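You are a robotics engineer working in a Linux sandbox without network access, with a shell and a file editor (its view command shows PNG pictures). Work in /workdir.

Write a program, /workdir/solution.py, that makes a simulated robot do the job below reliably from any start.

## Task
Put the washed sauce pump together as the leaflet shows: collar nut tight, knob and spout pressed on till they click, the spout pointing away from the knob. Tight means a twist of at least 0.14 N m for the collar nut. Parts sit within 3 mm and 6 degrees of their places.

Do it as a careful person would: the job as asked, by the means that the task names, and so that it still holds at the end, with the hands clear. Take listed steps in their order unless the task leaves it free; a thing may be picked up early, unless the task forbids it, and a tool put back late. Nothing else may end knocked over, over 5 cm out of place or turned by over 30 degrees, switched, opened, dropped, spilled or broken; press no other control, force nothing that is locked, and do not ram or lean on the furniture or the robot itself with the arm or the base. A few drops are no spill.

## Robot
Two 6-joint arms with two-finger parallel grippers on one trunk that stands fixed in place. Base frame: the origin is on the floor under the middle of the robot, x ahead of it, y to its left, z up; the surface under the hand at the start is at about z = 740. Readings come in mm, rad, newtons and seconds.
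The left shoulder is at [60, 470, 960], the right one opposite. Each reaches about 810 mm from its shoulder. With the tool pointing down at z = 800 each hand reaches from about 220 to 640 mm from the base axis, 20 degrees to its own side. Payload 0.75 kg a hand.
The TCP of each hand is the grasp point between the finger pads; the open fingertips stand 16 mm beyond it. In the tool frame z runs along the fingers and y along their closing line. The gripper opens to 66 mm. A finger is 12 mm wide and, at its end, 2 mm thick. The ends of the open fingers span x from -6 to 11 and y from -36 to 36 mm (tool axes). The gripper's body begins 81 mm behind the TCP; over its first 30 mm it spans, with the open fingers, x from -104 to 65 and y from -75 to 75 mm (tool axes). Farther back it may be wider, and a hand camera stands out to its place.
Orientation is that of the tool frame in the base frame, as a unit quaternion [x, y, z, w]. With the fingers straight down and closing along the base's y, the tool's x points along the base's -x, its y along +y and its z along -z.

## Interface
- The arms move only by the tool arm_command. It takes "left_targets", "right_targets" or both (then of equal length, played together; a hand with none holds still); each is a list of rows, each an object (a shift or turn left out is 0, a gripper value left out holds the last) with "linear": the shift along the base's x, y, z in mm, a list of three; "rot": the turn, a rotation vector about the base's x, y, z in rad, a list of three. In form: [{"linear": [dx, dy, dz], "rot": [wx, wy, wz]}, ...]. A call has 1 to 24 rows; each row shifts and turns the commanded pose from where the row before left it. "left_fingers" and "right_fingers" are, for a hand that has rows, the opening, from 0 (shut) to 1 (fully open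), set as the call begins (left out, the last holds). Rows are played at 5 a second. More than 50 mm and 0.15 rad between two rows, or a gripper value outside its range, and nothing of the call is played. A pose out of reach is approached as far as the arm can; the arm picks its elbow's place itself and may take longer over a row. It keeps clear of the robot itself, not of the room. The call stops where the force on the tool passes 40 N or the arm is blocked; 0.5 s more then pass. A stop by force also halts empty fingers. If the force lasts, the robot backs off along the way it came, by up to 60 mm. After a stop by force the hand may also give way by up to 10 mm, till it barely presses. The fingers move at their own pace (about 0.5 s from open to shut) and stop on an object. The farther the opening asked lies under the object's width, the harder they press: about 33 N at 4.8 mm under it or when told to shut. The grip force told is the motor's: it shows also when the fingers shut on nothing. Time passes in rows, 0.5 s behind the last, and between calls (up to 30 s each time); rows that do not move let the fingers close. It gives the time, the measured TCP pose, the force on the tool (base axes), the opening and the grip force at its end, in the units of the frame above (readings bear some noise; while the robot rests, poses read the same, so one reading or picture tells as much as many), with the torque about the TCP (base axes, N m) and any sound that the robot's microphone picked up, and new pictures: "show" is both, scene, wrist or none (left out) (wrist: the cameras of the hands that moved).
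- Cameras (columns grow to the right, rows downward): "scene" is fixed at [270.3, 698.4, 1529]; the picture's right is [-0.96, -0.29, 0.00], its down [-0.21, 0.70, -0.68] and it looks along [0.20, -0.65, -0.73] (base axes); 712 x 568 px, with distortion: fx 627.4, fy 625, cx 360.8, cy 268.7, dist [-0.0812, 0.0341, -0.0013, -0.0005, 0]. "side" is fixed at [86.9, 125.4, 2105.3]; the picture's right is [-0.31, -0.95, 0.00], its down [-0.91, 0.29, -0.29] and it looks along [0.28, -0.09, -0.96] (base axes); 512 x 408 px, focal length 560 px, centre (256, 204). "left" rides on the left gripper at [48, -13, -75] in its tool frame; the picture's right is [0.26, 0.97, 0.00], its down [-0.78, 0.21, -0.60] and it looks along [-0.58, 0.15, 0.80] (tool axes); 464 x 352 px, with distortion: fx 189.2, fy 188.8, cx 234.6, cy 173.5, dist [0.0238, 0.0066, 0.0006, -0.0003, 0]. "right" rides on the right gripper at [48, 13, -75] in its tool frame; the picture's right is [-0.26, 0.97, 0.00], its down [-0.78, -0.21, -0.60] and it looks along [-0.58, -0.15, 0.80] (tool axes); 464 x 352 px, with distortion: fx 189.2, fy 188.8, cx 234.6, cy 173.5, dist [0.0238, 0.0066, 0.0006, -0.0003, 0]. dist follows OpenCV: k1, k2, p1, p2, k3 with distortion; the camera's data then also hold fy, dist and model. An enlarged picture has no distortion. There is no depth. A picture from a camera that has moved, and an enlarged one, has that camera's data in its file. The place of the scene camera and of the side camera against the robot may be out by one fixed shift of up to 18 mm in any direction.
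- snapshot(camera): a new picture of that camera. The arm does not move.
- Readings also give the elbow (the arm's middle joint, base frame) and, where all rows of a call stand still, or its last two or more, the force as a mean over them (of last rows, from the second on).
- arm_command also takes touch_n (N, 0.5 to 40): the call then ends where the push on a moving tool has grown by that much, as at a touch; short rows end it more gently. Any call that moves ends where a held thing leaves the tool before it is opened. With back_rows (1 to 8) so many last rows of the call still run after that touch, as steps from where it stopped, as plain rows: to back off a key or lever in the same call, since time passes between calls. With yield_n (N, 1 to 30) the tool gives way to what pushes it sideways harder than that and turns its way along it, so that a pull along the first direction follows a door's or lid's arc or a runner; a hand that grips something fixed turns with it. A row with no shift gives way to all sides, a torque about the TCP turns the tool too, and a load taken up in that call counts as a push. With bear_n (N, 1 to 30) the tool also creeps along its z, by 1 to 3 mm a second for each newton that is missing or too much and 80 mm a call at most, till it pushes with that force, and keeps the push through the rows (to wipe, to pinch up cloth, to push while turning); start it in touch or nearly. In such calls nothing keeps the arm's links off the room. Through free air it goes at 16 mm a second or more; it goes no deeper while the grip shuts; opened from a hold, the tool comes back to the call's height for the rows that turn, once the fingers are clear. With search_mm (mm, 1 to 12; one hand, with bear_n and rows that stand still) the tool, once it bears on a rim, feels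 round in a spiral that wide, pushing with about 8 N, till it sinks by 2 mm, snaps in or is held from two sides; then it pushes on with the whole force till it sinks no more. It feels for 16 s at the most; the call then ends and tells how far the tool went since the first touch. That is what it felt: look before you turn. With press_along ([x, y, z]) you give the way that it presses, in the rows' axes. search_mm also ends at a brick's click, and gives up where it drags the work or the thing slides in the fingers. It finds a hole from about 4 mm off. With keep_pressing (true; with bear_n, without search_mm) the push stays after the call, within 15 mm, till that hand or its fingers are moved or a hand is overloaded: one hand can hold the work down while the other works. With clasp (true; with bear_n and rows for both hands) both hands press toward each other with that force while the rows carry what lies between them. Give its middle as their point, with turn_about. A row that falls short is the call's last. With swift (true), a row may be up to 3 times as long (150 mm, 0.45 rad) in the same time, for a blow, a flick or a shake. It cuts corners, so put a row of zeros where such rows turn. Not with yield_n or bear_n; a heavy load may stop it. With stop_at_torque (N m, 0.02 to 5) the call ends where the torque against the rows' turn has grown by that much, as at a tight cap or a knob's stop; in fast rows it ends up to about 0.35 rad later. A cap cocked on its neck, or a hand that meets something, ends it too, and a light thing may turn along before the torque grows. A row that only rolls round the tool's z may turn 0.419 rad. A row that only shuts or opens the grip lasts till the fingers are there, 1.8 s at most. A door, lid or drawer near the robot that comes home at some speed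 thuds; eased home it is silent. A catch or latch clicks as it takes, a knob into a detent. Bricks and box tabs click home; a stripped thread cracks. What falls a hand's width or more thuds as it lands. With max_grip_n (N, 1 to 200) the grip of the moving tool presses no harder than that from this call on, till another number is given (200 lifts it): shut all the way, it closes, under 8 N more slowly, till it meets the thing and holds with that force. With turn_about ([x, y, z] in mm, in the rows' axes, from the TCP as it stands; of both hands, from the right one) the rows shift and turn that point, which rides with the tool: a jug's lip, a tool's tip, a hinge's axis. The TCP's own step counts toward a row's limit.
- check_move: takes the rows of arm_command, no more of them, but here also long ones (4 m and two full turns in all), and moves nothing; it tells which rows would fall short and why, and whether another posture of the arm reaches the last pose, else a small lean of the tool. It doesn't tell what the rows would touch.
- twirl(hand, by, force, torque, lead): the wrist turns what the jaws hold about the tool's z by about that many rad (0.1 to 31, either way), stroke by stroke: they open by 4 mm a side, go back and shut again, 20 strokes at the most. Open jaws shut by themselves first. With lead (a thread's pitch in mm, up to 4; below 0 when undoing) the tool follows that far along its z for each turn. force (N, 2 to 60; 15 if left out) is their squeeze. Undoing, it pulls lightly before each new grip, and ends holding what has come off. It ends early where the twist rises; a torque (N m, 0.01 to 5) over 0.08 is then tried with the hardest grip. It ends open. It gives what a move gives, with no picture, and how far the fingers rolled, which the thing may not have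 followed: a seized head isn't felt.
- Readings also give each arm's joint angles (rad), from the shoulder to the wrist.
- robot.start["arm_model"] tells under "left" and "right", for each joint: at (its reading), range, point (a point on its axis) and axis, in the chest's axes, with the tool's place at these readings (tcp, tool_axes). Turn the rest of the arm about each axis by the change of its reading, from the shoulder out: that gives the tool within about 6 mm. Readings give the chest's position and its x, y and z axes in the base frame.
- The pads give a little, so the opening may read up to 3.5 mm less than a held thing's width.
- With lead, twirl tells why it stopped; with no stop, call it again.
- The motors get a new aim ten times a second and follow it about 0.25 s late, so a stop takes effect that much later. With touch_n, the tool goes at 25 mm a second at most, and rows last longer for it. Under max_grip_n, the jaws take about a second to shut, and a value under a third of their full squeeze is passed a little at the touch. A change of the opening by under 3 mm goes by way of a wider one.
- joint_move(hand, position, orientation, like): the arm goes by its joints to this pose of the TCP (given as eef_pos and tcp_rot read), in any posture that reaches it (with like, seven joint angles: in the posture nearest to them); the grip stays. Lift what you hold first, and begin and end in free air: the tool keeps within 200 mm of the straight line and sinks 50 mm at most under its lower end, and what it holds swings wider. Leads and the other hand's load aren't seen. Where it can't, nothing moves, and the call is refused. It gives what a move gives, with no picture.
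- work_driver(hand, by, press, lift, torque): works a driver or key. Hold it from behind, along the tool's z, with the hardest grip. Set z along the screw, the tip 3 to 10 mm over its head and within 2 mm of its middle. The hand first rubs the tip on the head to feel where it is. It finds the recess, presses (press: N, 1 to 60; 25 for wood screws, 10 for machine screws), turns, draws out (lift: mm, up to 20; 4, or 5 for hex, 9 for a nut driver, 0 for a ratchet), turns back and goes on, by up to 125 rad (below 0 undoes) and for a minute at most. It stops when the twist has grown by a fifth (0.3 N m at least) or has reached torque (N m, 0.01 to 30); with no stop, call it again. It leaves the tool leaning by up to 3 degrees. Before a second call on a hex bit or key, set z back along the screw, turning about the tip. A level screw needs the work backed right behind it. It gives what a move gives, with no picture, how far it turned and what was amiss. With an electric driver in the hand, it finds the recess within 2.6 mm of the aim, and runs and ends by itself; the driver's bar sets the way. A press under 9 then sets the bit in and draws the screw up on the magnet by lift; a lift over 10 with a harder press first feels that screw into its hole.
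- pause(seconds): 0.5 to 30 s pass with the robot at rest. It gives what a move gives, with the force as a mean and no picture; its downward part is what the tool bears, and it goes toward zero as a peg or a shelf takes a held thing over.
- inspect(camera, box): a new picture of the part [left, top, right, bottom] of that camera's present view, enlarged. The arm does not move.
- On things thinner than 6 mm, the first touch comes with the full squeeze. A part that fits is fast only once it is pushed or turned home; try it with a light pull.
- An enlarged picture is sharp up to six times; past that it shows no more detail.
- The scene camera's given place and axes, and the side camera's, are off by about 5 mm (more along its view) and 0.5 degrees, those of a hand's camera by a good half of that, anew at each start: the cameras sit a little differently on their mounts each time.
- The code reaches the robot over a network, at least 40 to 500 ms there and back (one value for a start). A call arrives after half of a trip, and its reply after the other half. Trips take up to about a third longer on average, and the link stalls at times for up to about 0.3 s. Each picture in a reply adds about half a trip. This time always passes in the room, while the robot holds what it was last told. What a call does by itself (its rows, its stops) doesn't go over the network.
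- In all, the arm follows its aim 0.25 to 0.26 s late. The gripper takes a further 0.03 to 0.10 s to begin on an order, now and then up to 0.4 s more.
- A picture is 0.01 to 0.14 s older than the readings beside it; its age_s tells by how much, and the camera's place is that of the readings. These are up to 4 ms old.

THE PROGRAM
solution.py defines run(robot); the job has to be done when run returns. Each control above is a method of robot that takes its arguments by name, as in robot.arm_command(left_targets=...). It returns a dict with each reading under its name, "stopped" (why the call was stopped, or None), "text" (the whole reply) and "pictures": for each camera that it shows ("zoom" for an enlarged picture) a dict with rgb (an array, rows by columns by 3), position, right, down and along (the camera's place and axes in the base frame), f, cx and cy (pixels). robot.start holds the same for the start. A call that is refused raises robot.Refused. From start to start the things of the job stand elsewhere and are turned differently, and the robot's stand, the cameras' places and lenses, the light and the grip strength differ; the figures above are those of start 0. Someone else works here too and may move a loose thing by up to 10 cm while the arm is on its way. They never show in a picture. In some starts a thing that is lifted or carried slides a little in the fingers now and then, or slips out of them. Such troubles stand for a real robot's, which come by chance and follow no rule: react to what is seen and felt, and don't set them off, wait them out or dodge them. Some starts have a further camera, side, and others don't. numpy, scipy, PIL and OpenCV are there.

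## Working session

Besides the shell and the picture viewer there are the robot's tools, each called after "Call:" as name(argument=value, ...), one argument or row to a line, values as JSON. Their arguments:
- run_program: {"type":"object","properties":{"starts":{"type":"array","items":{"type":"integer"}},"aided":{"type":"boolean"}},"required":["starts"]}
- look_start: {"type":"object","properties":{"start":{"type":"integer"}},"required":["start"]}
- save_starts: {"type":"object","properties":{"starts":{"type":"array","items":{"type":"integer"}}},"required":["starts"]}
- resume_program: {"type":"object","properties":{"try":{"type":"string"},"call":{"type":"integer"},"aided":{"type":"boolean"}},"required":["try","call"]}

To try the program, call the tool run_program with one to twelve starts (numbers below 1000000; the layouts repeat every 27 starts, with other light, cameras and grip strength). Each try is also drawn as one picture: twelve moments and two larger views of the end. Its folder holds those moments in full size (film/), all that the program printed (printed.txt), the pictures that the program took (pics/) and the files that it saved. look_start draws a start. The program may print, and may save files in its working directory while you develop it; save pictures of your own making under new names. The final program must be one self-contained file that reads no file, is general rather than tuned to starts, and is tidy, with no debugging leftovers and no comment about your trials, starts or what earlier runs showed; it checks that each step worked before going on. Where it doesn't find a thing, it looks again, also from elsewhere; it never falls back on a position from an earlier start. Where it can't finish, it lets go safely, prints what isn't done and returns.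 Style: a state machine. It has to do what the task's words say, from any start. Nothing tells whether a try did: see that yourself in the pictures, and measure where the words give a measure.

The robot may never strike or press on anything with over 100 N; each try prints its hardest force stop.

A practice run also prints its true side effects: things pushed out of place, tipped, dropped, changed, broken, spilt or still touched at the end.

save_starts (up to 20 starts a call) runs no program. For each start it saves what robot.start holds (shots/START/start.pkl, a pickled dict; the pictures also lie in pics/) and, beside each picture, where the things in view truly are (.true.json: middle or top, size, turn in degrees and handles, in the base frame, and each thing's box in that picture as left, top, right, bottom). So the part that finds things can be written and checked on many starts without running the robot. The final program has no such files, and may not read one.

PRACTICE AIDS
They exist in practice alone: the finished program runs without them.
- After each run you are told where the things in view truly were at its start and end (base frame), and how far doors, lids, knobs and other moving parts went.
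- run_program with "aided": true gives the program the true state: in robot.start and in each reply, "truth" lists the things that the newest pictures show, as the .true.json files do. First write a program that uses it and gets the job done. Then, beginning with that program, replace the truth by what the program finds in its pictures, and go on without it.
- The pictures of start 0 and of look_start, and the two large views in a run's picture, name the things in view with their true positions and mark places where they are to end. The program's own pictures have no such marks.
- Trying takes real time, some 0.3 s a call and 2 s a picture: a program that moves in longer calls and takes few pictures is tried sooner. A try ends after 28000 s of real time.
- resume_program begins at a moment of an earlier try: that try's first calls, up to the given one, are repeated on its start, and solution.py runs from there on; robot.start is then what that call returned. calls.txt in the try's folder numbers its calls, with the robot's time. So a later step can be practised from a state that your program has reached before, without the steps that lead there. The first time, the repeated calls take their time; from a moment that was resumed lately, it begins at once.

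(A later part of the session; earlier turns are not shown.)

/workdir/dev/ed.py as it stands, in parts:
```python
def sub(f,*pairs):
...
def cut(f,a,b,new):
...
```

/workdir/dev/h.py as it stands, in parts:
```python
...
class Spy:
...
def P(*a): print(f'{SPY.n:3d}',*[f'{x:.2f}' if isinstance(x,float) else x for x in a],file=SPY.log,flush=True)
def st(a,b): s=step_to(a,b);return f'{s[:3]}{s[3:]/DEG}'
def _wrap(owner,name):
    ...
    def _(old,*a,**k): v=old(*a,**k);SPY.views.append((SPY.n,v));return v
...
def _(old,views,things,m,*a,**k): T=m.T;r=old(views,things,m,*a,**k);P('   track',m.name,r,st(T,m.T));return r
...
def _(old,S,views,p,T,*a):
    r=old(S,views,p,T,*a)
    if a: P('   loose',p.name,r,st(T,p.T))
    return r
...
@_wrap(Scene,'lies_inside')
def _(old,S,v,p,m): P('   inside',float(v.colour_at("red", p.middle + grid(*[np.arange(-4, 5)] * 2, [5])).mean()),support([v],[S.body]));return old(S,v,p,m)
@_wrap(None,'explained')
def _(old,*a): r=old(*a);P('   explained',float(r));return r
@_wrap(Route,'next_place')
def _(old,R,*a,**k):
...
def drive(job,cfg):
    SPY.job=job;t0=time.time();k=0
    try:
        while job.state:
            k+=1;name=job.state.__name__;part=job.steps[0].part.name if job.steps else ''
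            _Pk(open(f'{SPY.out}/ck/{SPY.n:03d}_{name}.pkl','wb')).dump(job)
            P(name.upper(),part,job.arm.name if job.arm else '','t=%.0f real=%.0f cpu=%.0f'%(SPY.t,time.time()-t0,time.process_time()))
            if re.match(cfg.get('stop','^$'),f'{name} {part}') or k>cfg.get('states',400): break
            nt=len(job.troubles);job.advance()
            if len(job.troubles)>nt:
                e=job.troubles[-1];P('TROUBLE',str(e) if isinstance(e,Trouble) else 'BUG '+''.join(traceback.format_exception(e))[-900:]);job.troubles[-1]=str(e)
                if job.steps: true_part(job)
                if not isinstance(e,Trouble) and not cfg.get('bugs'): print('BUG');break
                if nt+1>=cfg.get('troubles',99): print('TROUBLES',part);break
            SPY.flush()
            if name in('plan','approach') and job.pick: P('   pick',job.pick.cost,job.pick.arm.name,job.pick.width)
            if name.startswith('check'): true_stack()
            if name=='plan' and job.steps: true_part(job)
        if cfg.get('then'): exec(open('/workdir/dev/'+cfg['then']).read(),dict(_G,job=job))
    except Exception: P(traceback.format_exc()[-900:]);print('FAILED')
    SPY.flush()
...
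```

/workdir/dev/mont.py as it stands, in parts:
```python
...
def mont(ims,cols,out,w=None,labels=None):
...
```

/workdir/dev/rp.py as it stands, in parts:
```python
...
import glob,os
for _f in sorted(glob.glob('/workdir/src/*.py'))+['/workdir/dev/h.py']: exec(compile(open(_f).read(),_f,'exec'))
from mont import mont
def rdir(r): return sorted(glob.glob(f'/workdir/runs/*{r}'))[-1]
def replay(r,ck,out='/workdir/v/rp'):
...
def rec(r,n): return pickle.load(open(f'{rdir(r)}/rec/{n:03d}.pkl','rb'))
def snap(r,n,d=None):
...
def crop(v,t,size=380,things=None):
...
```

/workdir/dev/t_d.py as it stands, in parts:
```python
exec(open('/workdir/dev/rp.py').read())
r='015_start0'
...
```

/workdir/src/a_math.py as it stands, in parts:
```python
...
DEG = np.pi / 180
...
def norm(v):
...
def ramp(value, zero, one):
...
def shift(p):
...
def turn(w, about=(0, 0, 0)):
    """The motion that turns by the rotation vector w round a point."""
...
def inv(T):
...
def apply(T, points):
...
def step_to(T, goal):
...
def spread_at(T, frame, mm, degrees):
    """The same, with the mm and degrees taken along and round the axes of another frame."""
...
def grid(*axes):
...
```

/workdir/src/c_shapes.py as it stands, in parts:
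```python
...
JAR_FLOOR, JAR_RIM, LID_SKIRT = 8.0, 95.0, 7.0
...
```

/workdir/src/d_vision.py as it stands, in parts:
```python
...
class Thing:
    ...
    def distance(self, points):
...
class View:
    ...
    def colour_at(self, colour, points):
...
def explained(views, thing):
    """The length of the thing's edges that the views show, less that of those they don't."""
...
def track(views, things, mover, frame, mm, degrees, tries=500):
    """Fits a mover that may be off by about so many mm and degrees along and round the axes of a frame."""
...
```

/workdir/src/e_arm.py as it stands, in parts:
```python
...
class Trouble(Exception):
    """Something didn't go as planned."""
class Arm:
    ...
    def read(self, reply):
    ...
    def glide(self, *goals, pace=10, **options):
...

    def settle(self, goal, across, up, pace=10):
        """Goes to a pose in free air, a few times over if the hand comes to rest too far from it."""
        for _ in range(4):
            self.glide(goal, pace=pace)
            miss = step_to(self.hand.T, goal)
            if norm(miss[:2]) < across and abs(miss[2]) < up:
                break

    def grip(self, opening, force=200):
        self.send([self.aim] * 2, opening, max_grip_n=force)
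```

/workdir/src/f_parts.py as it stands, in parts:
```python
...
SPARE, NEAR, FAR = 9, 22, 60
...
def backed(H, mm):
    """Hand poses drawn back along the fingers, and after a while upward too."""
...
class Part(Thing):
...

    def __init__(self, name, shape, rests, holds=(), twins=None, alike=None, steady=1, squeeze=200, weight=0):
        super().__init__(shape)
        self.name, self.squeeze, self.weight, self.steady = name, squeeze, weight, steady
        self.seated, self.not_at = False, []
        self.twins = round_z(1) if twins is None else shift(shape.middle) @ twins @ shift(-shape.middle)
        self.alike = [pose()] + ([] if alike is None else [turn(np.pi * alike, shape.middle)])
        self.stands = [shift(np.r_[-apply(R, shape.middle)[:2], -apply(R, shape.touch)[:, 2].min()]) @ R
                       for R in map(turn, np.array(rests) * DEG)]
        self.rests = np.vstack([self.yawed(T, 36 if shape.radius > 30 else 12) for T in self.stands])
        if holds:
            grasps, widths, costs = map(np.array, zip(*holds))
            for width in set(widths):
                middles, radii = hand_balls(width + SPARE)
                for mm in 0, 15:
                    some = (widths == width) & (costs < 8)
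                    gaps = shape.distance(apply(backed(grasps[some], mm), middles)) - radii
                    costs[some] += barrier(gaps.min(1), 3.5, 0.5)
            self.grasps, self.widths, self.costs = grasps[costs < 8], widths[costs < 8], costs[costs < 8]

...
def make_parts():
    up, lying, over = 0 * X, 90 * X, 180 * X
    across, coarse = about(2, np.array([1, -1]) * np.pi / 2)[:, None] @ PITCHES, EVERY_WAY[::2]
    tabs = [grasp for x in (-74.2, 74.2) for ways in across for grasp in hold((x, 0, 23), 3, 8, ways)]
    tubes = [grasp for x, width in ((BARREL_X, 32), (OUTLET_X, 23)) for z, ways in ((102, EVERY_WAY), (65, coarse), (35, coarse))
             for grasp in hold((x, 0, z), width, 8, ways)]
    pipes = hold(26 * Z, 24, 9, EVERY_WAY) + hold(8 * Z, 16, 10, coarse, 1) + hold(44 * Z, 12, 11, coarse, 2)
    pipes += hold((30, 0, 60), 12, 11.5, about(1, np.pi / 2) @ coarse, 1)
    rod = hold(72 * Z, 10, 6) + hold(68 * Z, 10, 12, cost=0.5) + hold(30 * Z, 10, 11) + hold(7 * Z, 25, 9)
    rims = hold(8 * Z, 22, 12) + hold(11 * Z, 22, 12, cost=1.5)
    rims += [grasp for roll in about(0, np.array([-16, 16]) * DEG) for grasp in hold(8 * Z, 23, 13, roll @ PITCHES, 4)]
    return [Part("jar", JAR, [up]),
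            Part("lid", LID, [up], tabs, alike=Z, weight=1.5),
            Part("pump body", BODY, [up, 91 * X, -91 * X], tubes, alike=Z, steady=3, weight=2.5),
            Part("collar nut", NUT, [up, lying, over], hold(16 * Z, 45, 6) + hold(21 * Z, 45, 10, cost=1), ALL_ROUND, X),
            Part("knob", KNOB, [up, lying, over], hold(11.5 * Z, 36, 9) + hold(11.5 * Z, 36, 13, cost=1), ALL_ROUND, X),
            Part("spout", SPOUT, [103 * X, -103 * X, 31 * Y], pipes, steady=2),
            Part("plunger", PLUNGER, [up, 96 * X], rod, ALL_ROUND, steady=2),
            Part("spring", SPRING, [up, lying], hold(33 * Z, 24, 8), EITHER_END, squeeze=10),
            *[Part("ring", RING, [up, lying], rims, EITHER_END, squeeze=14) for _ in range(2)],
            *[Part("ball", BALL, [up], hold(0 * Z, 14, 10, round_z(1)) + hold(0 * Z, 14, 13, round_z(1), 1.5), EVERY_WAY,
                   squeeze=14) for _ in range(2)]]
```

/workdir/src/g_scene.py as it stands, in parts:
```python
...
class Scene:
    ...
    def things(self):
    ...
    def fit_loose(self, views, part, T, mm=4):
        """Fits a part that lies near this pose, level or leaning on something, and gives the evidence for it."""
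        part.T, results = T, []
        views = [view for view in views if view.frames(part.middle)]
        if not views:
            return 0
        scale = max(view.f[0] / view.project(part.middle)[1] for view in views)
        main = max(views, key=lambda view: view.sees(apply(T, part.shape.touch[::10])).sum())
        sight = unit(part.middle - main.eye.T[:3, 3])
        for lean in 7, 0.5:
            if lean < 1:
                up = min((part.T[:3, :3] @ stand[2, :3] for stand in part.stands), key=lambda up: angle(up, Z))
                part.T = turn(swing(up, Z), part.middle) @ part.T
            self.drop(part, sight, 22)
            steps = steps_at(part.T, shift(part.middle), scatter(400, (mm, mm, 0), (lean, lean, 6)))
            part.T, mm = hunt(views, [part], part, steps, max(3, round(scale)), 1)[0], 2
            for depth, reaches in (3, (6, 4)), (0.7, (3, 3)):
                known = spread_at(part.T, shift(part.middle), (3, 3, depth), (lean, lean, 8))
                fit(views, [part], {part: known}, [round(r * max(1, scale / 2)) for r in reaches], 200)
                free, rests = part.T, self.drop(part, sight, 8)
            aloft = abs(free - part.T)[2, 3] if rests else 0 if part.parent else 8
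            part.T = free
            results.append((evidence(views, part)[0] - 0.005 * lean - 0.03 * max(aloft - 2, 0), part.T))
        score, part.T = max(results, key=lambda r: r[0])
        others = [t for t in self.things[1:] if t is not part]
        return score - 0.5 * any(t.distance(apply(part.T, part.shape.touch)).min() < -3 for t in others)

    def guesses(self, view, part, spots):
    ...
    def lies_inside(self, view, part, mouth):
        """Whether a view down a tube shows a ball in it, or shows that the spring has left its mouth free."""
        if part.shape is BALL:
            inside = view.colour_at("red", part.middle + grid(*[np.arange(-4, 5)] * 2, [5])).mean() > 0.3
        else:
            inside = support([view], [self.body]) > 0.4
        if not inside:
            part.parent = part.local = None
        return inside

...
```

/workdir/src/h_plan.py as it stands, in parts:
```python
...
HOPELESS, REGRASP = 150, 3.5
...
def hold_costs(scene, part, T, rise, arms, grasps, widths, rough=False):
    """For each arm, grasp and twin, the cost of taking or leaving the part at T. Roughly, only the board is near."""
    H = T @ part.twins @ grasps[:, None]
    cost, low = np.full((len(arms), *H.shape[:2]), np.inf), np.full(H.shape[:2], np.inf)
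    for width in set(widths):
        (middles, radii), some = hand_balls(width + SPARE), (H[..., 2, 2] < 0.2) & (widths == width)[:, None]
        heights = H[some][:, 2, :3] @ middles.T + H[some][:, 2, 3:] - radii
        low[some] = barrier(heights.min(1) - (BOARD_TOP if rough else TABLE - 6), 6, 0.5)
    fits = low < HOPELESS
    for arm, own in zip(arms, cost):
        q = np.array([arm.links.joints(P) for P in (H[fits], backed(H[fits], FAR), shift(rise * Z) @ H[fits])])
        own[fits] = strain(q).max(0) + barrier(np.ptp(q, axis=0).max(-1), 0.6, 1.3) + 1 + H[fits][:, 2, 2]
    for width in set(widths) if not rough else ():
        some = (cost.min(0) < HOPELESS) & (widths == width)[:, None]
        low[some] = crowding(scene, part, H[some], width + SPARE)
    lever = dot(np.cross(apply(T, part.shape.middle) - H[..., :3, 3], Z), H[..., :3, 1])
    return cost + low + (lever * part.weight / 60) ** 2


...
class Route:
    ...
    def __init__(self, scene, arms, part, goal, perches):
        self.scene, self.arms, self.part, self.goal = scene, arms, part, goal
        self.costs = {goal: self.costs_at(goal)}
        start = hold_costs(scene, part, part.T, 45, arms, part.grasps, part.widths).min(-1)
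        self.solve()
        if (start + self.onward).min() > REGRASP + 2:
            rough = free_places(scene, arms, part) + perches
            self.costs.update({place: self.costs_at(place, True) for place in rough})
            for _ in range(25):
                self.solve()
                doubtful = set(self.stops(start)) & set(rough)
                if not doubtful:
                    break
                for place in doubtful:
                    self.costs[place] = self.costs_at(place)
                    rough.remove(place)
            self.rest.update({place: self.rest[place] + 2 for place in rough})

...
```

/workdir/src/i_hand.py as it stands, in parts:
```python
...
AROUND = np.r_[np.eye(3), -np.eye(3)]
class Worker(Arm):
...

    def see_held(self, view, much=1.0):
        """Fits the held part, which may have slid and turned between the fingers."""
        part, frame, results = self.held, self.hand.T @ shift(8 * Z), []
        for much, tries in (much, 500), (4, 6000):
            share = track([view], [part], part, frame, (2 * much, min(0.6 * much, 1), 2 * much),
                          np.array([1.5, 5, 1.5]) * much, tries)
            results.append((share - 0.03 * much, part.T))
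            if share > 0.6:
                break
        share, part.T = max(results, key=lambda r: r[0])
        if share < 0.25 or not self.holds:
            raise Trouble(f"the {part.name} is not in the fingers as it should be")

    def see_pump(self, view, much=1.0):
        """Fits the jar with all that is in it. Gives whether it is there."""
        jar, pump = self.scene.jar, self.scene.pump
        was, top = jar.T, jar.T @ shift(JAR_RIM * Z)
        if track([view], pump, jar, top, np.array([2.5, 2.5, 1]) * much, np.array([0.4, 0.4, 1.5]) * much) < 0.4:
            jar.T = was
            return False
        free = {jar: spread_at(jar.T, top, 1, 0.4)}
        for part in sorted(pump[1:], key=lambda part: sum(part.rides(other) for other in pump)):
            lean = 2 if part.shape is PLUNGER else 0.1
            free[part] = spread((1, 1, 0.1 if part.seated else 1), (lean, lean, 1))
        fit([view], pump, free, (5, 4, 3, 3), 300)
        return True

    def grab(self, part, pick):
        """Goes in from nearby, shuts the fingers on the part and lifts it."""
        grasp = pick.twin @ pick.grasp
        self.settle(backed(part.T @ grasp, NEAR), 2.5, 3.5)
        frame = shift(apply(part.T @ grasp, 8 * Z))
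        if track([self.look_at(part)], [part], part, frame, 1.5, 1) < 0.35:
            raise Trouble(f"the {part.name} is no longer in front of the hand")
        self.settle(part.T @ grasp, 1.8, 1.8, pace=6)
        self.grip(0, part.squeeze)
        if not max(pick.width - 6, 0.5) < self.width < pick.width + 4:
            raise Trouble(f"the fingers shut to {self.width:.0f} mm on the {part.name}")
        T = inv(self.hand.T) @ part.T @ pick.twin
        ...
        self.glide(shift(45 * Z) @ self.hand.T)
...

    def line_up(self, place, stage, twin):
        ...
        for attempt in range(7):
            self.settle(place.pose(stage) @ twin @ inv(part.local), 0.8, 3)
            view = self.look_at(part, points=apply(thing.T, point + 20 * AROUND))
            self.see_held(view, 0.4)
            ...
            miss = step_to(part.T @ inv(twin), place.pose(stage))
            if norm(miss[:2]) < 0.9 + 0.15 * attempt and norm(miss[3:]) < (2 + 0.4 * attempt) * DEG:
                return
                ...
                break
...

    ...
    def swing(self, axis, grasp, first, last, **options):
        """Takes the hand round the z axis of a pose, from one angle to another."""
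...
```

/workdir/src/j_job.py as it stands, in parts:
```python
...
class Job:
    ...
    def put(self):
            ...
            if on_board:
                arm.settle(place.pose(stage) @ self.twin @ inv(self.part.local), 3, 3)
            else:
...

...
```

```bash
cd /workdir && cat > /tmp/e.py <<'E'
import sys;sys.path.insert(0,'/workdir/dev')
from ed import *
cut('src/e_arm.py','    def settle(','    def grip(','''    def settle(self, goal, run_up, across, up):
        """Comes to a pose from one side, a few times over if the hand comes to rest too far from it."""
        for attempt in range(5):
            self.glide(shift(run_up) @ goal, shift(run_up / 2) @ goal, goal)
            miss = step_to(self.hand.T, goal) / (1 + 0.15 * attempt)
            if norm(miss[:2]) < across and abs(miss[2]) < up:
                break

''')
cut('src/i_hand.py','    def see_held(','        free = {jar:','''    def see_held(self, view, much=1.0):
        """Fits the held part, which may have slid and turned between the fingers."""
        part, pads = self.held, self.hand.T @ shift((3, 0, 9))

        def follow(mm, degrees, tries=500):
            return track([view], [part], part, pads, mm, degrees, tries), part.T

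        share, T = follow(np.array([2, 0.6, 2]) * much, np.array([1.5, 5, 1.5]) * much)
        if share < 0.68:
            follow((6, 0.3, 6), (0.7, 22, 0.7), 8000)
            share, part.T = max((share + 0.06, T), follow((1.5, 0.6, 1.5), 2.5, 1000), key=lambda r: r[0])
        if share < 0.35 or not self.holds:
            raise Trouble(f"the {part.name} is not in the fingers as it should be")

    def see_pump(self, view, much=1.0):
        """Fits the jar with all that is in it. Gives whether it is there."""
        jar, pump = self.scene.jar, self.scene.pump
        was, top = jar.T, jar.T @ shift(JAR_RIM * Z)
        jar.T = turn(np.clip(swing(jar.T[:3, 2], Z), -0.005, 0.005), top[:3, 3]) @ jar.T
        if track([view], pump, jar, top, np.array([2.5, 2.5, 1]) * much, np.array([0.4, 0.4, 1.5]) * much) < 0.4:
            jar.T = was
            return False
''')
sub('src/i_hand.py','self.settle(backed(part.T @ grasp, NEAR), 2.5, 3.5)','back = -8 * (part.T @ grasp)[:3, 2]\n        self.settle(backed(part.T @ grasp, NEAR), back, 2.5, 3.5)',
'self.settle(part.T @ grasp, 1.8, 1.8, pace=6)','self.settle(part.T @ grasp, back, 1.6, 1.6)',
'inv(part.local), 0.8, 3)','inv(part.local), 8 * Z, 0.8 * part.slack, 2.5)',
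'point + 20 * AROUND','point + 45 * AROUND','< 0.9 + 0.15 * attempt','< part.slack + 0.15 * attempt',
'spread_at(jar.T, top, 1, 0.4)','spread_at(jar.T, top, 1, 0.2)')
sub('src/j_job.py','inv(self.part.local), 3, 3)','inv(self.part.local), 8 * Z, 3, 2)')
sub('src/f_parts.py','squeeze=200, weight=0):','squeeze=200, weight=0,\n                 slack=1.0):','self.weight, self.steady = name, squeeze, weight, steady','self.weight, self.steady, self.slack = name, squeeze, weight, steady, slack','''                   squeeze=14) for''','''                   squeeze=14, slack=2.0) for''')
sub('src/h_plan.py','''+ 1 + H[fits][:, 2, 2]
''','''+ 1 + H[fits][:, 2, 2]
        own[fits] += part.weight * ramp(abs(q[0, :, 5]), 1.5, 2.6)
''','> REGRASP + 2:','> REGRASP + 3:')
sub('src/g_scene.py','''        others = [t for t in self.things[1:] if t is not part]
        return score - 0.5 * any(t.distance(apply(part.T, part.shape.touch)).min() < -3 for t in others)
''','''        return score - 0.5 * any(t.distance(apply(part.T, part.shape.touch)).min() < -3 or norm(t.middle - part.middle) < 9
                                 for t in self.things[1:] if t is not part)
''','''view.colour_at("red", part.middle + grid(*[np.arange(-4, 5)] * 2, [5])).mean() > 0.3''','''view.colour_at("red", mouth + grid(*[np.arange(-8, 8.1, 0.5)] * 2, [0])).mean() > 0.05''')
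sub('dev/h.py','p.middle + grid(*[np.arange(-4, 5)] * 2, [5])','m + grid(*[np.arange(-8, 8.1,.5)] * 2, [0])',"@_wrap(None,'explained')\ndef _(old,*a): r=old(*a);P('   explained',float(r));return r\n",'',"if a: P('   loose',p.name,r,st(T,p.T))","if a: P('   loose',p.name,r,int(explained(views,p)),st(T,p.T))")
E
python3 /tmp/e.py; echo '{"troubles":3}' > dev/cfg.json; python3 dev/build.py h; python3 - <<'E'
exec(open('/workdir/dev/rp.py').read())
for r,n in (('016_start5',169),('016_start2',138),('016_start9',175)):
    v=snap(r,n);m=apply(v.things['pump body'].T,np.array([-25,0,112.]));print(v.colour_at('red',m + grid(*[np.arange(-8, 8.1,.5)] * 2, [0])).mean())
job=replay('016_start9','029');job.arm.scene.body.slack=1
try: drive(job,{'stop':'put'})
except SystemExit as e: print(e)
print(open('/workdir/v/rp/log.txt').read())
E
```

```text
2161 lines
0.39052737
0.33302268
0.2420042
replay diverged at 36: snapshot vs arm_command
 29 CARRY pump body right t=0 real=0 cpu=2
 34    orient 0.84 [-1.2  0.7 -0.3][0.2 0.2 0.3] at [567. -36. 984.] pitch -37
 34    track pump body 0.63 [12.2  9.   1.5][ 5.4 -8.2 -2.2]
 34    track pump body 0.85 [20.2  4.1  3.1][  1.4 -10.2   1.1]
 34    track pump body 0.90 [ 0.1 -2.3  1.5][-1.5 -0.5  0.7]
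 34    track jar 0.77 [ 0.2 -0.6  0.4][-0.   0.   0.4]
 34 CARRY pump body right t=68 real=2 cpu=4
 34    RELAY [436. -52. 752.]
```

Call:
run_program(
  starts=[2,5,9,14],
  aided=true,
)

```text
start 2: the program ran to its end; ended at 492 s after 282 calls; force stops 0; side effects: none; picture: runs/018_start2/film.png
truly, at the start (base frame, mm): pump body middle [577.0, -174.0, 808.0], turned 25.0 degrees; jar lid middle [535.0, 307.0, 768.0], turned -74.0 degrees; valve ball middle [390.0, -42.0, 766.0], turned 90.0 degrees; valve ball middle [390.0, -95.0, 766.0], turned 90.0 degrees; pump spring middle [350.0, 54.0, 774.0], turned 142.0 degrees; pump plunger middle [309.0, -15.0, 787.0], turned 157.0 degrees; portion ring middle [472.0, -222.0, 758.0], turned -150.0 degrees; portion ring middle [425.0, -168.0, 758.0], turned -93.0 degrees; collar nut middle [310.0, 190.0, 754.0], turned -157.0 degrees; plunger knob middle [410.0, 183.0, 764.0], turned -119.0 degrees; pump spout middle [464.0, -77.0, 764.0], turned -30.0 degrees; sauce jar middle [525.0, 50.0, 799.0], turned -90.0 degrees; draining board middle [475.0, 50.0, 757.0], turned -90.0 degrees; folded teal t-shirt middle [478.0, -514.0, 769.0], turned -89.0 degrees; folded teal t-shirt middle [495.0, -509.0, 749.0], turned -91.0 degrees
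truly, at the end (base frame, mm): pump body middle [526.0, 51.0, 816.0], turned -90.0 degrees; jar lid middle [526.0, 50.0, 856.0], turned -90.0 degrees; pump spring middle [527.0, 75.0, 808.0], turned -85.0 degrees; pump plunger middle [526.0, 75.0, 878.0], turned 114.0 degrees; portion ring middle [472.0, -222.0, 758.0], turned -150.0 degrees; portion ring middle [425.0, -168.0, 758.0], turned -93.0 degrees; collar nut middle [526.0, 75.0, 872.0], turned 154.0 degrees; plunger knob middle [410.0, 182.0, 764.0], turned -119.0 degrees; pump spout middle [464.0, -77.0, 764.0], turned -30.0 degrees; sauce jar middle [525.0, 50.0, 799.0], turned -90.0 degrees; draining board middle [475.0, 50.0, 757.0], turned -90.0 degrees; leaflet middle [793.0, 123.0, 873.0], turned -102.0 degrees; folded teal t-shirt middle [478.0, -514.0, 769.0], turned -89.0 degrees; folded teal t-shirt middle [495.0, -509.0, 749.0], turned -91.0 degrees
BUG

start 5: the program ran to its end; ended at 240 s after 140 calls; force stops 0; side effects: pump lid is still touched; picture: runs/018_start5/film.png
truly, at the start (base frame, mm): pump body middle [577.0, -229.0, 808.0], turned -73.0 degrees; jar lid middle [593.0, 206.0, 768.0], turned 28.0 degrees; valve ball middle [390.0, -92.0, 766.0], turned 90.0 degrees; valve ball middle [390.0, -145.0, 766.0], turned 90.0 degrees; pump spring middle [444.0, 345.0, 764.0], turned 80.0 degrees; pump plunger middle [352.0, 100.0, 799.0], turned -128.0 degrees; portion ring middle [443.0, 291.0, 758.0], turned 80.0 degrees; portion ring middle [346.0, -204.0, 758.0], turned 127.0 degrees; collar nut middle [298.0, 39.0, 754.0], turned -121.0 degrees; plunger knob middle [341.0, 195.0, 763.0], turned 123.0 degrees; pump spout middle [471.0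, -229.0, 764.0], turned 145.0 degrees; sauce jar middle [525.0, 0.0, 799.0], turned -90.0 degrees; draining board middle [475.0, 0.0, 757.0], turned -90.0 degrees
truly, at the end (base frame, mm): pump body middle [526.0, 6.0, 816.0], turned -92.0 degrees; jar lid middle [528.0, 7.0, 883.0], turned -91.0 degrees; valve ball middle [390.0, -92.0, 766.0], turned 90.0 degrees; valve ball middle [390.0, -145.0, 766.0], turned 90.0 degrees; pump spring middle [444.0, 345.0, 764.0], turned 80.0 degrees; pump plunger middle [352.0, 100.0, 799.0], turned -128.0 degrees; portion ring middle [443.0, 291.0, 758.0], turned 80.0 degrees; portion ring middle [346.0, -204.0, 758.0], turned 127.0 degrees; collar nut middle [298.0, 39.0, 754.0], turned -121.0 degrees; plunger knob middle [341.0, 195.0, 763.0], turned 123.0 degrees; pump spout middle [471.0, -229.0, 764.0], turned 145.0 degrees; sauce jar middle [525.0, 3.0, 799.0], turned -91.0 degrees; draining board middle [475.0, 0.0, 757.0], turned -90.0 degrees; leaflet middle [841.0, -28.0, 873.0], turned -86.0 degrees; red napkin middle [386.0, 456.0, 765.0], its own corners [[406.0, 443.0, 743.0], [313.0, 536.0, 743.0], [307.0, 493.0, 743.0], [382.0, 408.0, 743.0]], 24% lying open
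TROUBLES lid

start 9: the program ran to its end; ended at 156 s after 89 calls; force stops 0; side effects: pump lid is still touched; picture: runs/018_start9/film.png
truly, at the start (base frame, mm): pump body middle [626.0, -260.0, 808.0], turned -79.0 degrees; jar lid middle [608.0, 220.0, 768.0], turned -5.0 degrees; valve ball middle [440.0, -92.0, 766.0], turned 90.0 degrees; valve ball middle [440.0, -145.0, 766.0], turned 90.0 degrees; pump spring middle [351.0, 157.0, 762.0], turned 9.0 degrees; pump plunger middle [486.0, 203.0, 799.0], turned 41.0 degrees; portion ring middle [463.0, 262.0, 758.0], turned -46.0 degrees; portion ring middle [502.0, -254.0, 758.0], turned 30.0 degrees; collar nut middle [388.0, -147.0, 766.0], turned -116.0 degrees; plunger knob middle [394.0, 268.0, 763.0], turned 167.0 degrees; pump spout middle [392.0, -246.0, 762.0], turned 66.0 degrees; draining board middle [525.0, 0.0, 757.0], turned -90.0 degrees; sauce jar middle [575.0, 0.0, 799.0], turned -90.0 degrees; red napkin middle [436.0, 456.0, 765.0], its own corners [[456.0, 443.0, 743.0], [363.0, 536.0, 743.0], [357.0, 494.0, 743.0], [431.0, 409.0, 743.0]], 24% lying open
truly, at the end (base frame, mm): pump body middle [576.0, 2.0, 816.0], turned -90.0 degrees; jar lid middle [571.0, -2.0, 917.0], turned -91.0 degrees; valve ball middle [440.0, -92.0, 766.0], turned 90.0 degrees; valve ball middle [440.0, -145.0, 766.0], turned 90.0 degrees; pump spring middle [351.0, 157.0, 762.0], turned 9.0 degrees; pump plunger middle [486.0, 203.0, 799.0], turned 41.0 degrees; portion ring middle [463.0, 262.0, 758.0], turned -46.0 degrees; portion ring middle [502.0, -254.0, 758.0], turned 30.0 degrees; collar nut middle [388.0, -147.0, 766.0], turned -116.0 degrees; plunger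 knob middle [394.0, 268.0, 763.0], turned 167.0 degrees; pump spout middle [392.0, -246.0, 762.0], turned 66.0 degrees; sauce jar middle [575.0, 0.0, 799.0], turned -90.0 degrees; draining board middle [525.0, 0.0, 757.0], turned -90.0 degrees; leaflet middle [836.0, -85.0, 873.0], turned -83.0 degrees; red napkin middle [436.0, 456.0, 765.0], its own corners [[456.0, 443.0, 743.0], [363.0, 536.0, 743.0], [357.0, 494.0, 743.0], [431.0, 409.0, 743.0]], 24% lying open
TROUBLES lid

start 14: the program ran to its end; ended at 306 s after 215 calls; force stops 0; side effects: pump body is still touched; pump spring is still touched; picture: runs/018_start14/film.png
truly, at the start (base frame, mm): pump body middle [381.0, 105.0, 808.0], turned 81.0 degrees; jar lid middle [561.0, 275.0, 768.0], turned 57.0 degrees; valve ball middle [390.0, -42.0, 766.0], turned 90.0 degrees; valve ball middle [390.0, -95.0, 766.0], turned 90.0 degrees; pump spring middle [308.0, -46.0, 751.0], turned 90.0 degrees; pump plunger middle [613.0, 135.0, 799.0], turned -115.0 degrees; portion ring middle [610.0, 60.0, 758.0], turned 122.0 degrees; portion ring middle [303.0, 124.0, 746.0], turned 164.0 degrees; collar nut middle [308.0, 223.0, 754.0], turned 60.0 degrees; plunger knob middle [355.0, 375.0, 754.0], turned 149.0 degrees; pump spout middle [449.0, -253.0, 762.0], turned 58.0 degrees; sauce jar middle [525.0, 50.0, 799.0], turned -90.0 degrees; draining board middle [475.0, 50.0, 757.0], turned -90.0 degrees
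truly, at the end (base frame, mm): pump body middle [524.0, 52.0, 816.0], turned -90.0 degrees; jar lid middle [525.0, 50.0, 856.0], turned -89.0 degrees; pump spring middle [521.0, 75.0, 894.0], turned 63.0 degrees; pump plunger middle [613.0, 135.0, 799.0], turned -115.0 degrees; portion ring middle [610.0, 60.0, 758.0], turned 122.0 degrees; portion ring middle [303.0, 124.0, 746.0], turned 164.0 degrees; collar nut middle [308.0, 223.0, 754.0], turned 60.0 degrees; plunger knob middle [355.0, 375.0, 754.0], turned 149.0 degrees; pump spout middle [449.0, -253.0, 762.0], turned 58.0 degrees; sauce jar middle [525.0, 50.0, 799.0], turned -90.0 degrees; draining board middle [475.0, 50.0, 757.0], turned -90.0 degrees; leaflet middle [881.0, -4.0, 873.0], turned -85.0 degrees; folded teal t-shirt middle [478.0, -514.0, 769.0], turned -89.0 degrees; folded teal t-shirt middle [495.0, -509.0, 749.0], turned -91.0 degrees
TROUBLES spring
```

```bash
cd /workdir; tail -12 runs/018_start2/log.txt | cut -c1-200;  dev/lg 018_start2 | grep -E "inside|TROUBLE|lower"; dev/lg 018_start5 85 125; dev/lg 018_start9 68 99; dev/lg 018_start14 | grep -E "inside|TROUBLE|lower"
```

```text
  File "solution.py", line 1954, in turn_nut
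    arm.settle(axis @ grasp, 1.5, 3)
    ~~~~~~~~~~^^^^^^^^^^^^^^^^^^^^^^
  File "solution.py", line 2083, in <lambda>
    new=functools.wraps(old)(lambda *a,**k: f(old,*a,**k))
                                            ~^^^^^^^^^^^^
  File "solution.py", line 2103, in _
    def _(old,A,goal,*a,**k): n=SPY.n;old(A,goal,*a,**k);P('   settle',SPY.n-n,step_to(A.hand.T,goal)[:3])
                                      ~~~^^^^^^^^^^^^^^^
TypeError: Arm.settle() missing 1 required positional argument: 'up'

282    true [526  75 872] t0 y154 mine [538.  84. 872.]
 29 lower 2.30 F [0.1 0.8 5.3]
 73 lower 2.16 F [-10.1 8.9 3.1]
 97 lower 2.30 F [3.4 -2.3 8.4]
118 lower -0.50 F [-11.7 7.2 -0.6]
123 inside 0.38 0.78
143 lower -2.15 F [-11. 7.8 -1.]
148 inside 0.34 0.74
165 lower -0.38 F [-5.3 4.8 2.3]
171 inside 0.44 0.63
192 lower -0.40 F [0.2 -0.8 3.1]
222 lower 9.92 F [-0.1 1.8 7.2]
222 TROUBLE the collar nut doesn't go down
243 lower 13.16 F [-0.1 -0.1 9.9]
243 TROUBLE the collar nut doesn't go down
249 lower 0.68 F [-3.7 7.6 4.]
275 lower -0.93 F [0.5 0. 2.5]
282 TROUBLE BUG Traceback (most recent call last):
 86 track lid 0.88 [-0.6 0.1 -0.6][-0.7 0.7 0.8]
 86 CARRY lid left t=136
 86 RELAY [385. -84. 752.]
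 88 orient 0.95 [-3. 4.1 7.5][-0.1 -0.5 0.4] at [301. -84. 829.] pitch 15
 88 track lid 0.91 [-0.4 0.3 0.3][0.6 0.4 0.]
 88 PUT lid left t=142
 93 settle 5 [-0. 0.3 -2.1]
 94 lower 5.33 F [-1.1 0.1 10.1]
 95 grip 22.80 0.10 [-0.2 -1.1 1.2] F [-0.5 1.1 0.2]
 96 PLAN lid left t=155
 96 pick 2.26 right 3
 96 true [394 -77 778] t15 y-2 mine [385. -84. 768.]
 96 APPROACH lid left t=155
102 orient 0.49 [1.6 -0.1 0.1][0.3 0.3 0.6] at [457. -111. 837.] pitch 37
103 loose lid 0.43 33 [5.7 0.3 3.5][-13. 1.9 0.9]
103 loose lid 0.56 40 [5.5 -6.6 5.4][-0.6 -0.7 -0.8]
103 pick 9.19 right 3
103 APPROACH lid right t=171
106 orient 0.80 [1.7 5.9 -1.8][-2.5 1.5 -0.7] at [325. -58. 850.] pitch 31
107 loose lid 0.35 12 [1.8 -3.5 -2.][0.7 -0. -1.2]
107 loose lid 0.73 62 [-3.2 5. 1.1][-4.1 0.8 -1.1]
107 pick 43.85 right 3
107 APPROACH lid right t=183
110 orient 0.83 [-3.7 -2.1 0.1][-0.3 -0.1 -0.3] at [465. -119. 838.] pitch -37
111 loose lid 0.72 65 [-1.8 -0.9 1.9][2.1 -1.8 0.8]
111 loose lid 0.60 38 [-0.2 0.1 -1.6][1.5 0.1 0.]
111 pick 8.75 right 3
111 TAKE lid right t=191
112 grip 12.00 0.20 [0.4 -0.2 0.2] F [-6.4 -3.9 1.7]
113 settle 1 [0.2 -0.6 -0.9]
114 track lid 0.93 [0.4 0.3 0.9][0.1 -0.2 0.2]
119 settle 5 [-4.2 7. -0.4]
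120 grip 3.00 26.60 [0.3 0.5 -0.4] F [-8.8 -10.5 5.9]
122 track lid 0.91 [0.4 1.9 -1.9][1. -0.7 -0.1]
122 CARRY lid right t=206
 68 CARRY lid left t=119
 70 orient 0.83 [0.5 0.5 2.1][-0.3 0.6 -0.2] at [575. 70. 923.] pitch 29
 70 track lid 0.80 [-0. -0.1 -0.2][-0.3 0.3 -0.3]
 70 track jar 0.26 [0. -0.7 -0.][-0.1 -0. 0.7]
 70 TROUBLE the pump is not where it was
 70 true [573 3 907] t1 y-90 mine [577. -4. 907.]
 70 RECOVER lid left t=121
 71 CARRY lid left t=123
 71 RELAY [601. 188. 752.]
 73 orient 0.77 [1.8 -0.8 -2.5][-1.3 0.2 -1.] at [653. 246. 818.] pitch 31
 73 track lid 0.88 [-0.3 0.4 0.3][0.2 -0.4 0.2]
 73 PUT lid left t=129
 74 settle 1 [1.3 1.9 0.9]
 75 lower -0.67 F [-5. 0.5 2.8]
 76 grip 21.00 0.10 [0. -0. -0.1] F [-6.1 1.9 2.1]
 77 PLAN lid left t=137
 77 pick 1.09 left 3
 77 true [596 193 768] t0 y-134 mine [601. 188. 768.]
 77 APPROACH lid left t=137
 79 orient 0.68 [1. 0.1 -1.5][0.3 -0.1 0.1] at [636. 258. 839.] pitch 37
 80 loose lid 0.75 54 [-1.4 -2. -1.3][-0.4 0.7 0.8]
 80 loose lid 0.63 28 [-1.1 1.5 1.1][0.2 -0.7 1.2]
 80 pick 1.17 left 3
 80 TAKE lid left t=139
 81 settle 1 [0.7 -1.1 1.5]
 82 track lid 0.92 [-0.1 0. 0.1][-0.3 -0.2 -0.2]
 83 settle 1 [-0.1 -0.5 0.2]
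 84 grip 3.00 29.10 [0.6 -0.7 0.7] F [-9.1 1.5 3.9]
 86 track lid 0.92 [0.6 0. -0.1][0.5 -0.6 -0.1]
 86 CARRY lid left t=148
 89 orient 0.86 [1.4 -2.2 2.6][0.2 0.5 -0.] at [574. 65. 934.] pitch 37
 89 track lid 0.84 [-0.2 0.2 -0.3][0.3 0. 0.3]
 89 track jar 0.00 [0. 0. 0.][0. 0. 0.]
 89 TROUBLE the pump is not where it was
 89 true [571 -2 917] t0 y-91 mine [575. -10. 919.]
 65 lower 2.66 F [0. -1.1 3.7]
 68 TROUBLE the pump body doesn't sit in its place
117 lower 1.87 F [1.3 0.1 2.7]
136 lower 1.25 F [3.6 -2.3 6.9]
154 lower 0.64 F [1. -2.9 3.1]
159 inside 0.37 0.71
175 lower 0.03 F [-8. 6.7 1.]
180 inside 0.35 0.55
195 TROUBLE the spring can't be lined up
200 TROUBLE the spring can't be lined up
215 lower 12.83 F [0.5 0.9 8.7]
215 TROUBLE the spring doesn't go down
```

```bash
cd /workdir && cat > dev/tr.py <<'E'
import sys
exec(open('/workdir/dev/rp.py').read())
# tr.py RUN part a b : my estimate vs truth, both relative to the jar (or body)
r,name,a,b=sys.argv[1],sys.argv[2],int(sys.argv[3]),int(sys.argv[4]);ref=sys.argv[5] if len(sys.argv)>5 else 'body'
for n in range(a,b+1):
    nm,k,x=rec(r,n);T={t['name'].split()[-1]:t for t in x.get('truth') or []}
    if name not in T or ref not in T: continue
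    o=f"{n} true {np.array(T[name]['centre'])-T[ref]['centre']} t{T[name]['tilt']}/{T[ref]['tilt']}"
    if x.get('pictures'):
        v=snap(r,n);g=lambda s:[t for k,t in v.things.items() if k.endswith(s)][0];p,j=g(name),g(ref);print(o,'mine',p.middle-j.middle,p.T[:2,2]/DEG,j.T[:2,2]/DEG)
    elif len(sys.argv)>6: print(o,[x[s+'_wrist_force'] for s in('left','right') if s+'_targets' in k])
E
python3 dev/tr.py 018_start2 nut 204 249 plunger;python3 dev/tr.py 018_start2 nut 222 222 plunger f; python3 dev/tr.py 018_start14 spring 186 215; dev/lg 018_start14 64 68; dev/lg 018_start14 183 200 settle; python3 dev/show.py 018_start2 3 464 221 242 171 018_start14:68 018_start14:195 018_start14:214
```

```text
205 true [-212.  112.  -78.] t1/0 mine [-213.1  112.   -74.9] [0.2 0.2] [ 0.3 -0.1]
208 true [-1.  0. 87.] t0/0 mine [-0.2  0.5 86.3] [0.2 0.5] [-0.1  0.5]
210 true [ 0.  0. 66.] t0/0 mine [ 0.4  0.5 64.6] [0.1 0.1] [0.3 0.1]
214 true [ 0. -1. 46.] t1/0 mine [-0.3  0.4 44.7] [-0.1 -0. ] [ 1.5 -0.8]
216 true [ 1. -1. 43.] t0/0 mine [ 0.5  0.5 41.5] [0.1 0.4] [ 1.3 -0.6]
218 true [ 0.  0. 17.] t1/0 mine [-0.4  1.5 16.3] [0.1 0.2] [0.5 0.4]
221 true [ 1. -1. 15.] t0/1 mine [ 0.1 -0.3 14.9] [ 0.6 -0.2] [-0.4  0.6]
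225 true [ 0. -1. 91.] t8/0 mine [-0.3 -0.3 91.3] [ 3.1 -6.6] [0.2 0.6]
227 true [ 0.  0. 64.] t0/0 mine [ 0.2  0.2 64.6] [0.4 0.5] [0.3 0.3]
230 true [ 0.  0. 43.] t0/0 mine [-0.2  0.3 42.9] [0.4 0.4] [ 1.2 -0.2]
232 true [ 1. -1. 43.] t0/0 mine [ 0.5  0.8 42.9] [0.3 0.4] [ 1.5 -0.2]
236 true [ 2. -1. 42.] t0/0 mine [ 1.4 -0.7 41.7] [0.8 0.2] [1.2 0.1]
238 true [ 0.  1. 14.] t0/0 mine [-1.6  2.1 14.1] [0.6 0.4] [ 0.  -0.5]
241 true [ 1. -1. 17.] t1/1 mine [ 0.4  0.3 17. ] [0.2 0.1] [ 1.1 -0.9]
247 true [-143.  -40.  -75.] t0/0 mine [-145.   -38.8  -72.5] [0.8 0.2] [ 1.1 -0.9]
222 true [0. 0. 4.] t7/3 [[-0.1, 1.8, 7.2]]
186 true [-216.  -98.  -65.] t90/0 mine [-219.3  -99.3  -63.1] [57.3 -0.6] [ 0.3 -0.4]
190 true [-216.  -99.  -20.] t90/0 mine [-217.1  -99.8  -18. ] [-57.3  -1.8] [ 0.3 -0.4]
193 true [  4.  27. 113.] t2/0 mine [  5.4  26.8 112.4] [-5.3 -2.1] [ 0.5 -0.3]
195 true [ 2. 24. 85.] t6/0 mine [-5.1 24.3 88.7] [12.5 -5.3] [0.1 0.2]
198 true [  8.  26. 106.] t8/0 mine [  1.3  26.3 107.2] [1.4 0.1] [ 0.2 -0.5]
200 true [ 9. 24. 84.] t9/0 mine [13.9 24.9 83.9] [17.5  2. ] [0. 0.]
204 true [ -5.  25. 110.] t155/0 mine [ -2.   26.2 108.5] [2.4 0.9] [-0.5  0.1]
207 true [-3. 23. 85.] t153/0 mine [ 1.2 24.4 84.1] [ 0.  -0.5] [-0.4 -0.1]
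210 true [-5. 22. 86.] t153/0 mine [ 1.2 23.5 85.7] [ 2.4 -0.3] [-0.3 -0. ]
213 true [-5. 22. 87.] t151/0 mine [ 0.8 23.9 86. ] [-0.2 -0.4] [-0.2 -0. ]
 64 track pump body 0.84 [0.7 0.1 -1.1][0.1 -0.4 0.1]
 64 track jar 0.78 [0.4 0.7 0.1][0.2 -0.2 -0.5]
 65 lower 2.66 F [0. -1.1 3.7]
 66 grip 47.70 0.20 [0.3 -0.2 -2.4] F [-2.8 3.9 1.8]
 67 CHECK pump body left t=99
 68 track jar 0.69 [0.7 0.3 0.9][0.7 -0.7 0.1]
 68 track pump body 0.71 [-1.3 1. 3.9][0.1 0.1 -0.]
 68 TROUBLE the pump body doesn't sit in its place
 68 true [524 51 816] t0 y-90 mine [528. 58. 821.]
 68 TRUE [525, 50, 799.0] -90.00 | body [-1 1] z760 t0 y-90
 68 RECOVER pump body left t=99
183 orient 0.75 [-1.5 -0.6 3.8][-0.5 0.5 -0.3] at [295. -40. 826.] pitch 7
184 loose spring 0.62 11 [0.2 -1.5 0.4][-0. 0.3 -2.6]
184 pick 2.98 left 24
184 TAKE spring left t=257
186 track spring 0.73 [-0.1 0.5 1.7][0.4 0.8 0.6]
188 grip 22.50 9.60 [0.4 -0.5 -0.2] F [-3.8 8.3 3.1]
190 track spring 0.64 [0.9 0.6 0.7][0.3 -0.1 2.5]
190 track spring 0.63 [-1.7 -0.1 0.4][-0.2 5.9 0.9]
190 track spring 0.64 [1. -0.2 -0.3][-2.5 -3.2 -0.7]
190 CARRY spring left t=265
193 orient 0.70 [1.9 1.1 0.3][1.4 0.1 -0.4] at [529. 83. 936.] pitch -82
193 track spring 0.53 [1.3 0.5 1.1][0.2 -5.7 -0.1]
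193 track spring 0.54 [-0.3 0.2 0.4][0. -0.7 -0.2]
193 track spring 0.57 [-1.7 0.4 3.2][3. -2.6 -1.]
193 track jar 0.86 [-2. 0.3 -0.7][0.1 0.6 -1.1]
193 PUT spring left t=276
195 track spring 0.43 [-1.6 -0.2 -0.2][-0.2 3. 0.2]
195 track spring 0.67 [-10. 1.7 5.1][2.1 5.1 0.2]
195 track spring 0.75 [-0.8 0.2 0.][3.1 4.3 0.5]
195 track jar 0.71 [-0. -0.3 0.3][-0.3 -0.1 -0.]
195 TROUBLE the spring can't be lined up
195 true [526 76 901] t6 y-50 mine [524. 81. 905.]
195 RECOVER spring left t=278
196 CARRY spring left t=280
198 orient 0.46 [1.8 2.6 -2.1][-0.9 0.5 0.3] at [533. 84. 927.] pitch -89
198 track spring 0.63 [-1.6 1.5 0.4][1.6 0.8 -0.9]
198 track spring 0.64 [-0.1 0.6 0.5][1.1 -3.3 -0.1]
198 track spring 0.66 [-0.1 0.2 0.1][0.1 -0.5 -0.5]
198 track jar 0.81 [-0.7 2. -0.4][0.5 0.2 0.6]
198 PUT spring left t=282
200 track spring 0.52 [1.6 1.2 -0.4][1.1 -3.1 0.9]
200 track spring 0.60 [6.1 -0.8 0.3][-3.5 10.3 0.6]
200 track spring 0.66 [-1.2 -0.5 -0.7][-0.3 10.3 0.]
200 track jar 0.70 [0.7 -0.7 -0.2][-0.2 -0. 0.2]
200 TROUBLE the spring can't be lined up
200 true [533 76 900] t9 y-36 mine [543. 83. 899.]
200 RECOVER spring left t=284[ WARN:0@0.016] global loadsave.cpp:275 findDecoder imread_('/workdir/runs/018_start2/dbg/242.jpg'): can't open/read file: check file path/integrity
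[ WARN:0@0.026] global loadsave.cpp:275 findDecoder imread_('/workdir/runs/018_start14/dbg/214.jpg'): can't open/read file: check file path/integrity
Traceback (most recent call last):
  File "/workdir/dev/show.py", line 10, in <module>
    mont([im(n) for n in sys.argv[4:]],int(sys.argv[2]),'/workdir/v/a.png',int(sys.argv[3]),sys.argv[4:])
    ~~~~^^^^^^^^^^^^^^^^^^^^^^^^^^^^^^^^^^^^^^^^^^^^^^^^^^^^^^^^^^^^^^^^^^^^^^^^^^^^^^^^^^^^^^^^^^^^^^^^^
  File "/workdir/dev/mont.py", line 4, in mont
    if w: ims=[cv2.resize(i,(w,int(i.shape[0]*w/i.shape[1])),interpolation=cv2.INTER_AREA if w<i.shape[1] else cv2.INTER_CUBIC) for i in ims]
                                   ^^^^^^^
AttributeError: 'NoneType' object has no attribute 'shape'
```

View /workdir/v/a.png

```text
The path /workdir/v/a.png does not exist. Please provide a valid path.
```

```bash
cd /workdir && python3 dev/show.py 018_start2 3 520 221 241 171 018_start14:68 018_start14:195 018_start14:213
```

```text
(no output)
```

View /workdir/v/a.png

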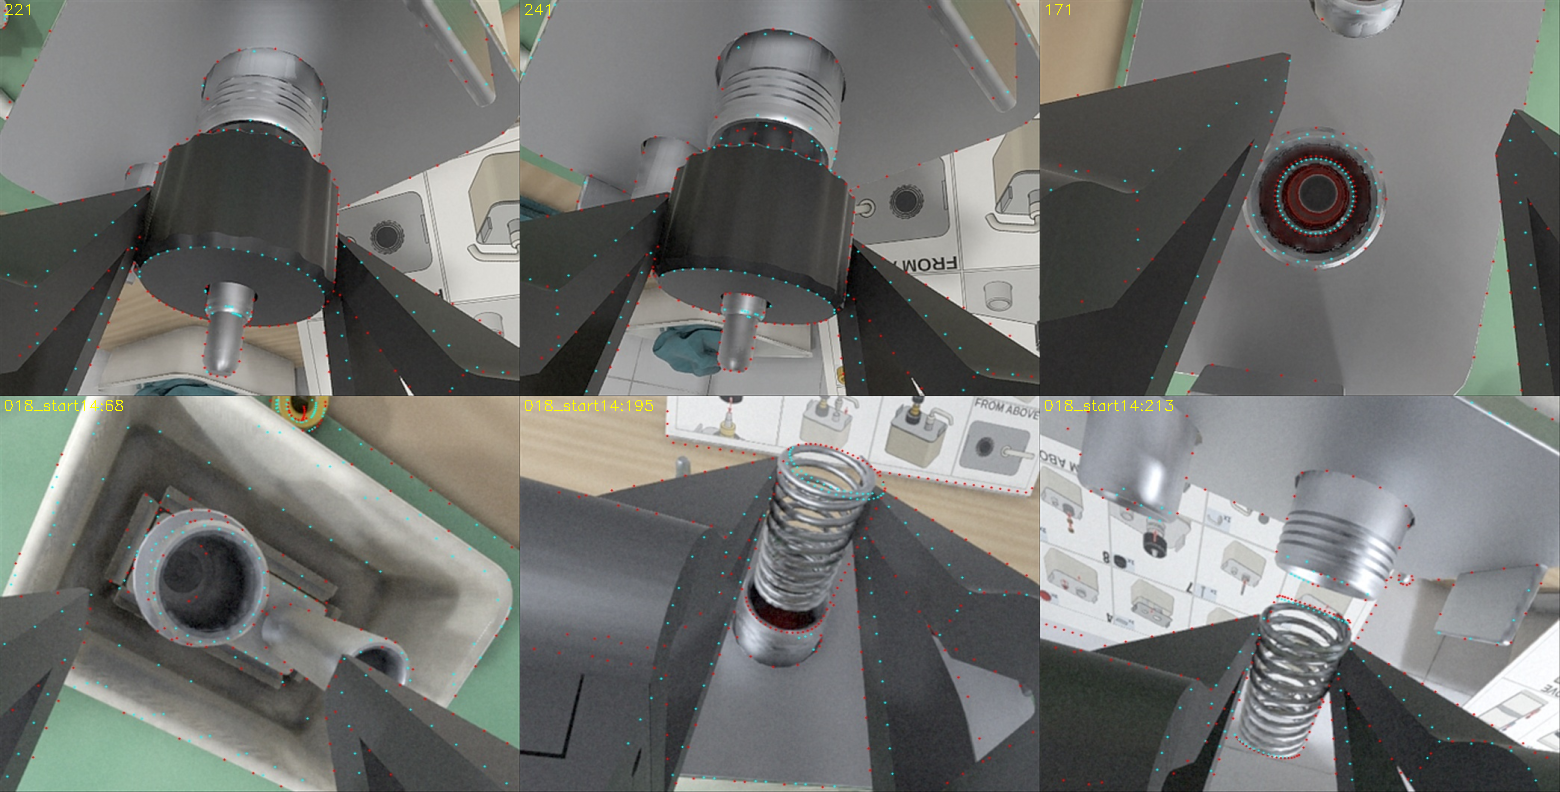

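```bash
cd /workdir && dev/lg 018_start2 148 166 | grep -E "spring" | cut -c1-60 | head -12; python3 - <<'E'
exec(open('/workdir/dev/rp.py').read())
ims=[]
for r,ns in (('018_start14',(184,186,190)),('018_start2',range(149,166))):
  for n in ns:
    if os.path.exists(f'{rdir(r)}/dbg/{n:03d}.pkl') and rec(r,n)[0]=='inspect':
        v=snap(r,n);t=v.things['spring'];ims.append(crop(v,t,450,[v.things['leaflet']]));print(r,n)
mont(ims[:6],3,'/workdir/v/a.png')
E
```

```text
148 PLAN spring left t=272
148 APPROACH spring left t=272
152 loose spring 0.77 8 [-1.5 -0.1 -1.8][-0.3 1.7 -10.6]
152 TAKE spring left t=284
154 track spring 0.73 [0.6 0.7 0.4][-0.1 0.5 -0.]
158 track spring 0.66 [-1.8 -1.4 1.][-4.7 4.7 -2.1]
158 track spring 0.67 [-0.1 -0. 0.][-0.2 0.1 0.]
158 track spring 0.66 [0.1 0.1 0.5][-1.2 1. -3.1]
158 CARRY spring left t=293
160 track spring 0.50 [-1.5 1.4 2.1][4.1 7. -1.6]
160 track spring 0.53 [-0.2 0.1 -0.3][1.2 2.4 -0.1]
160 track spring 0.52 [0.6 -0. -0.4][0.1 0. -0.3]
018_start14 184
018_start14 186
018_start14 190
018_start2 152
018_start2 154
018_start2 158
018_start2 163
```

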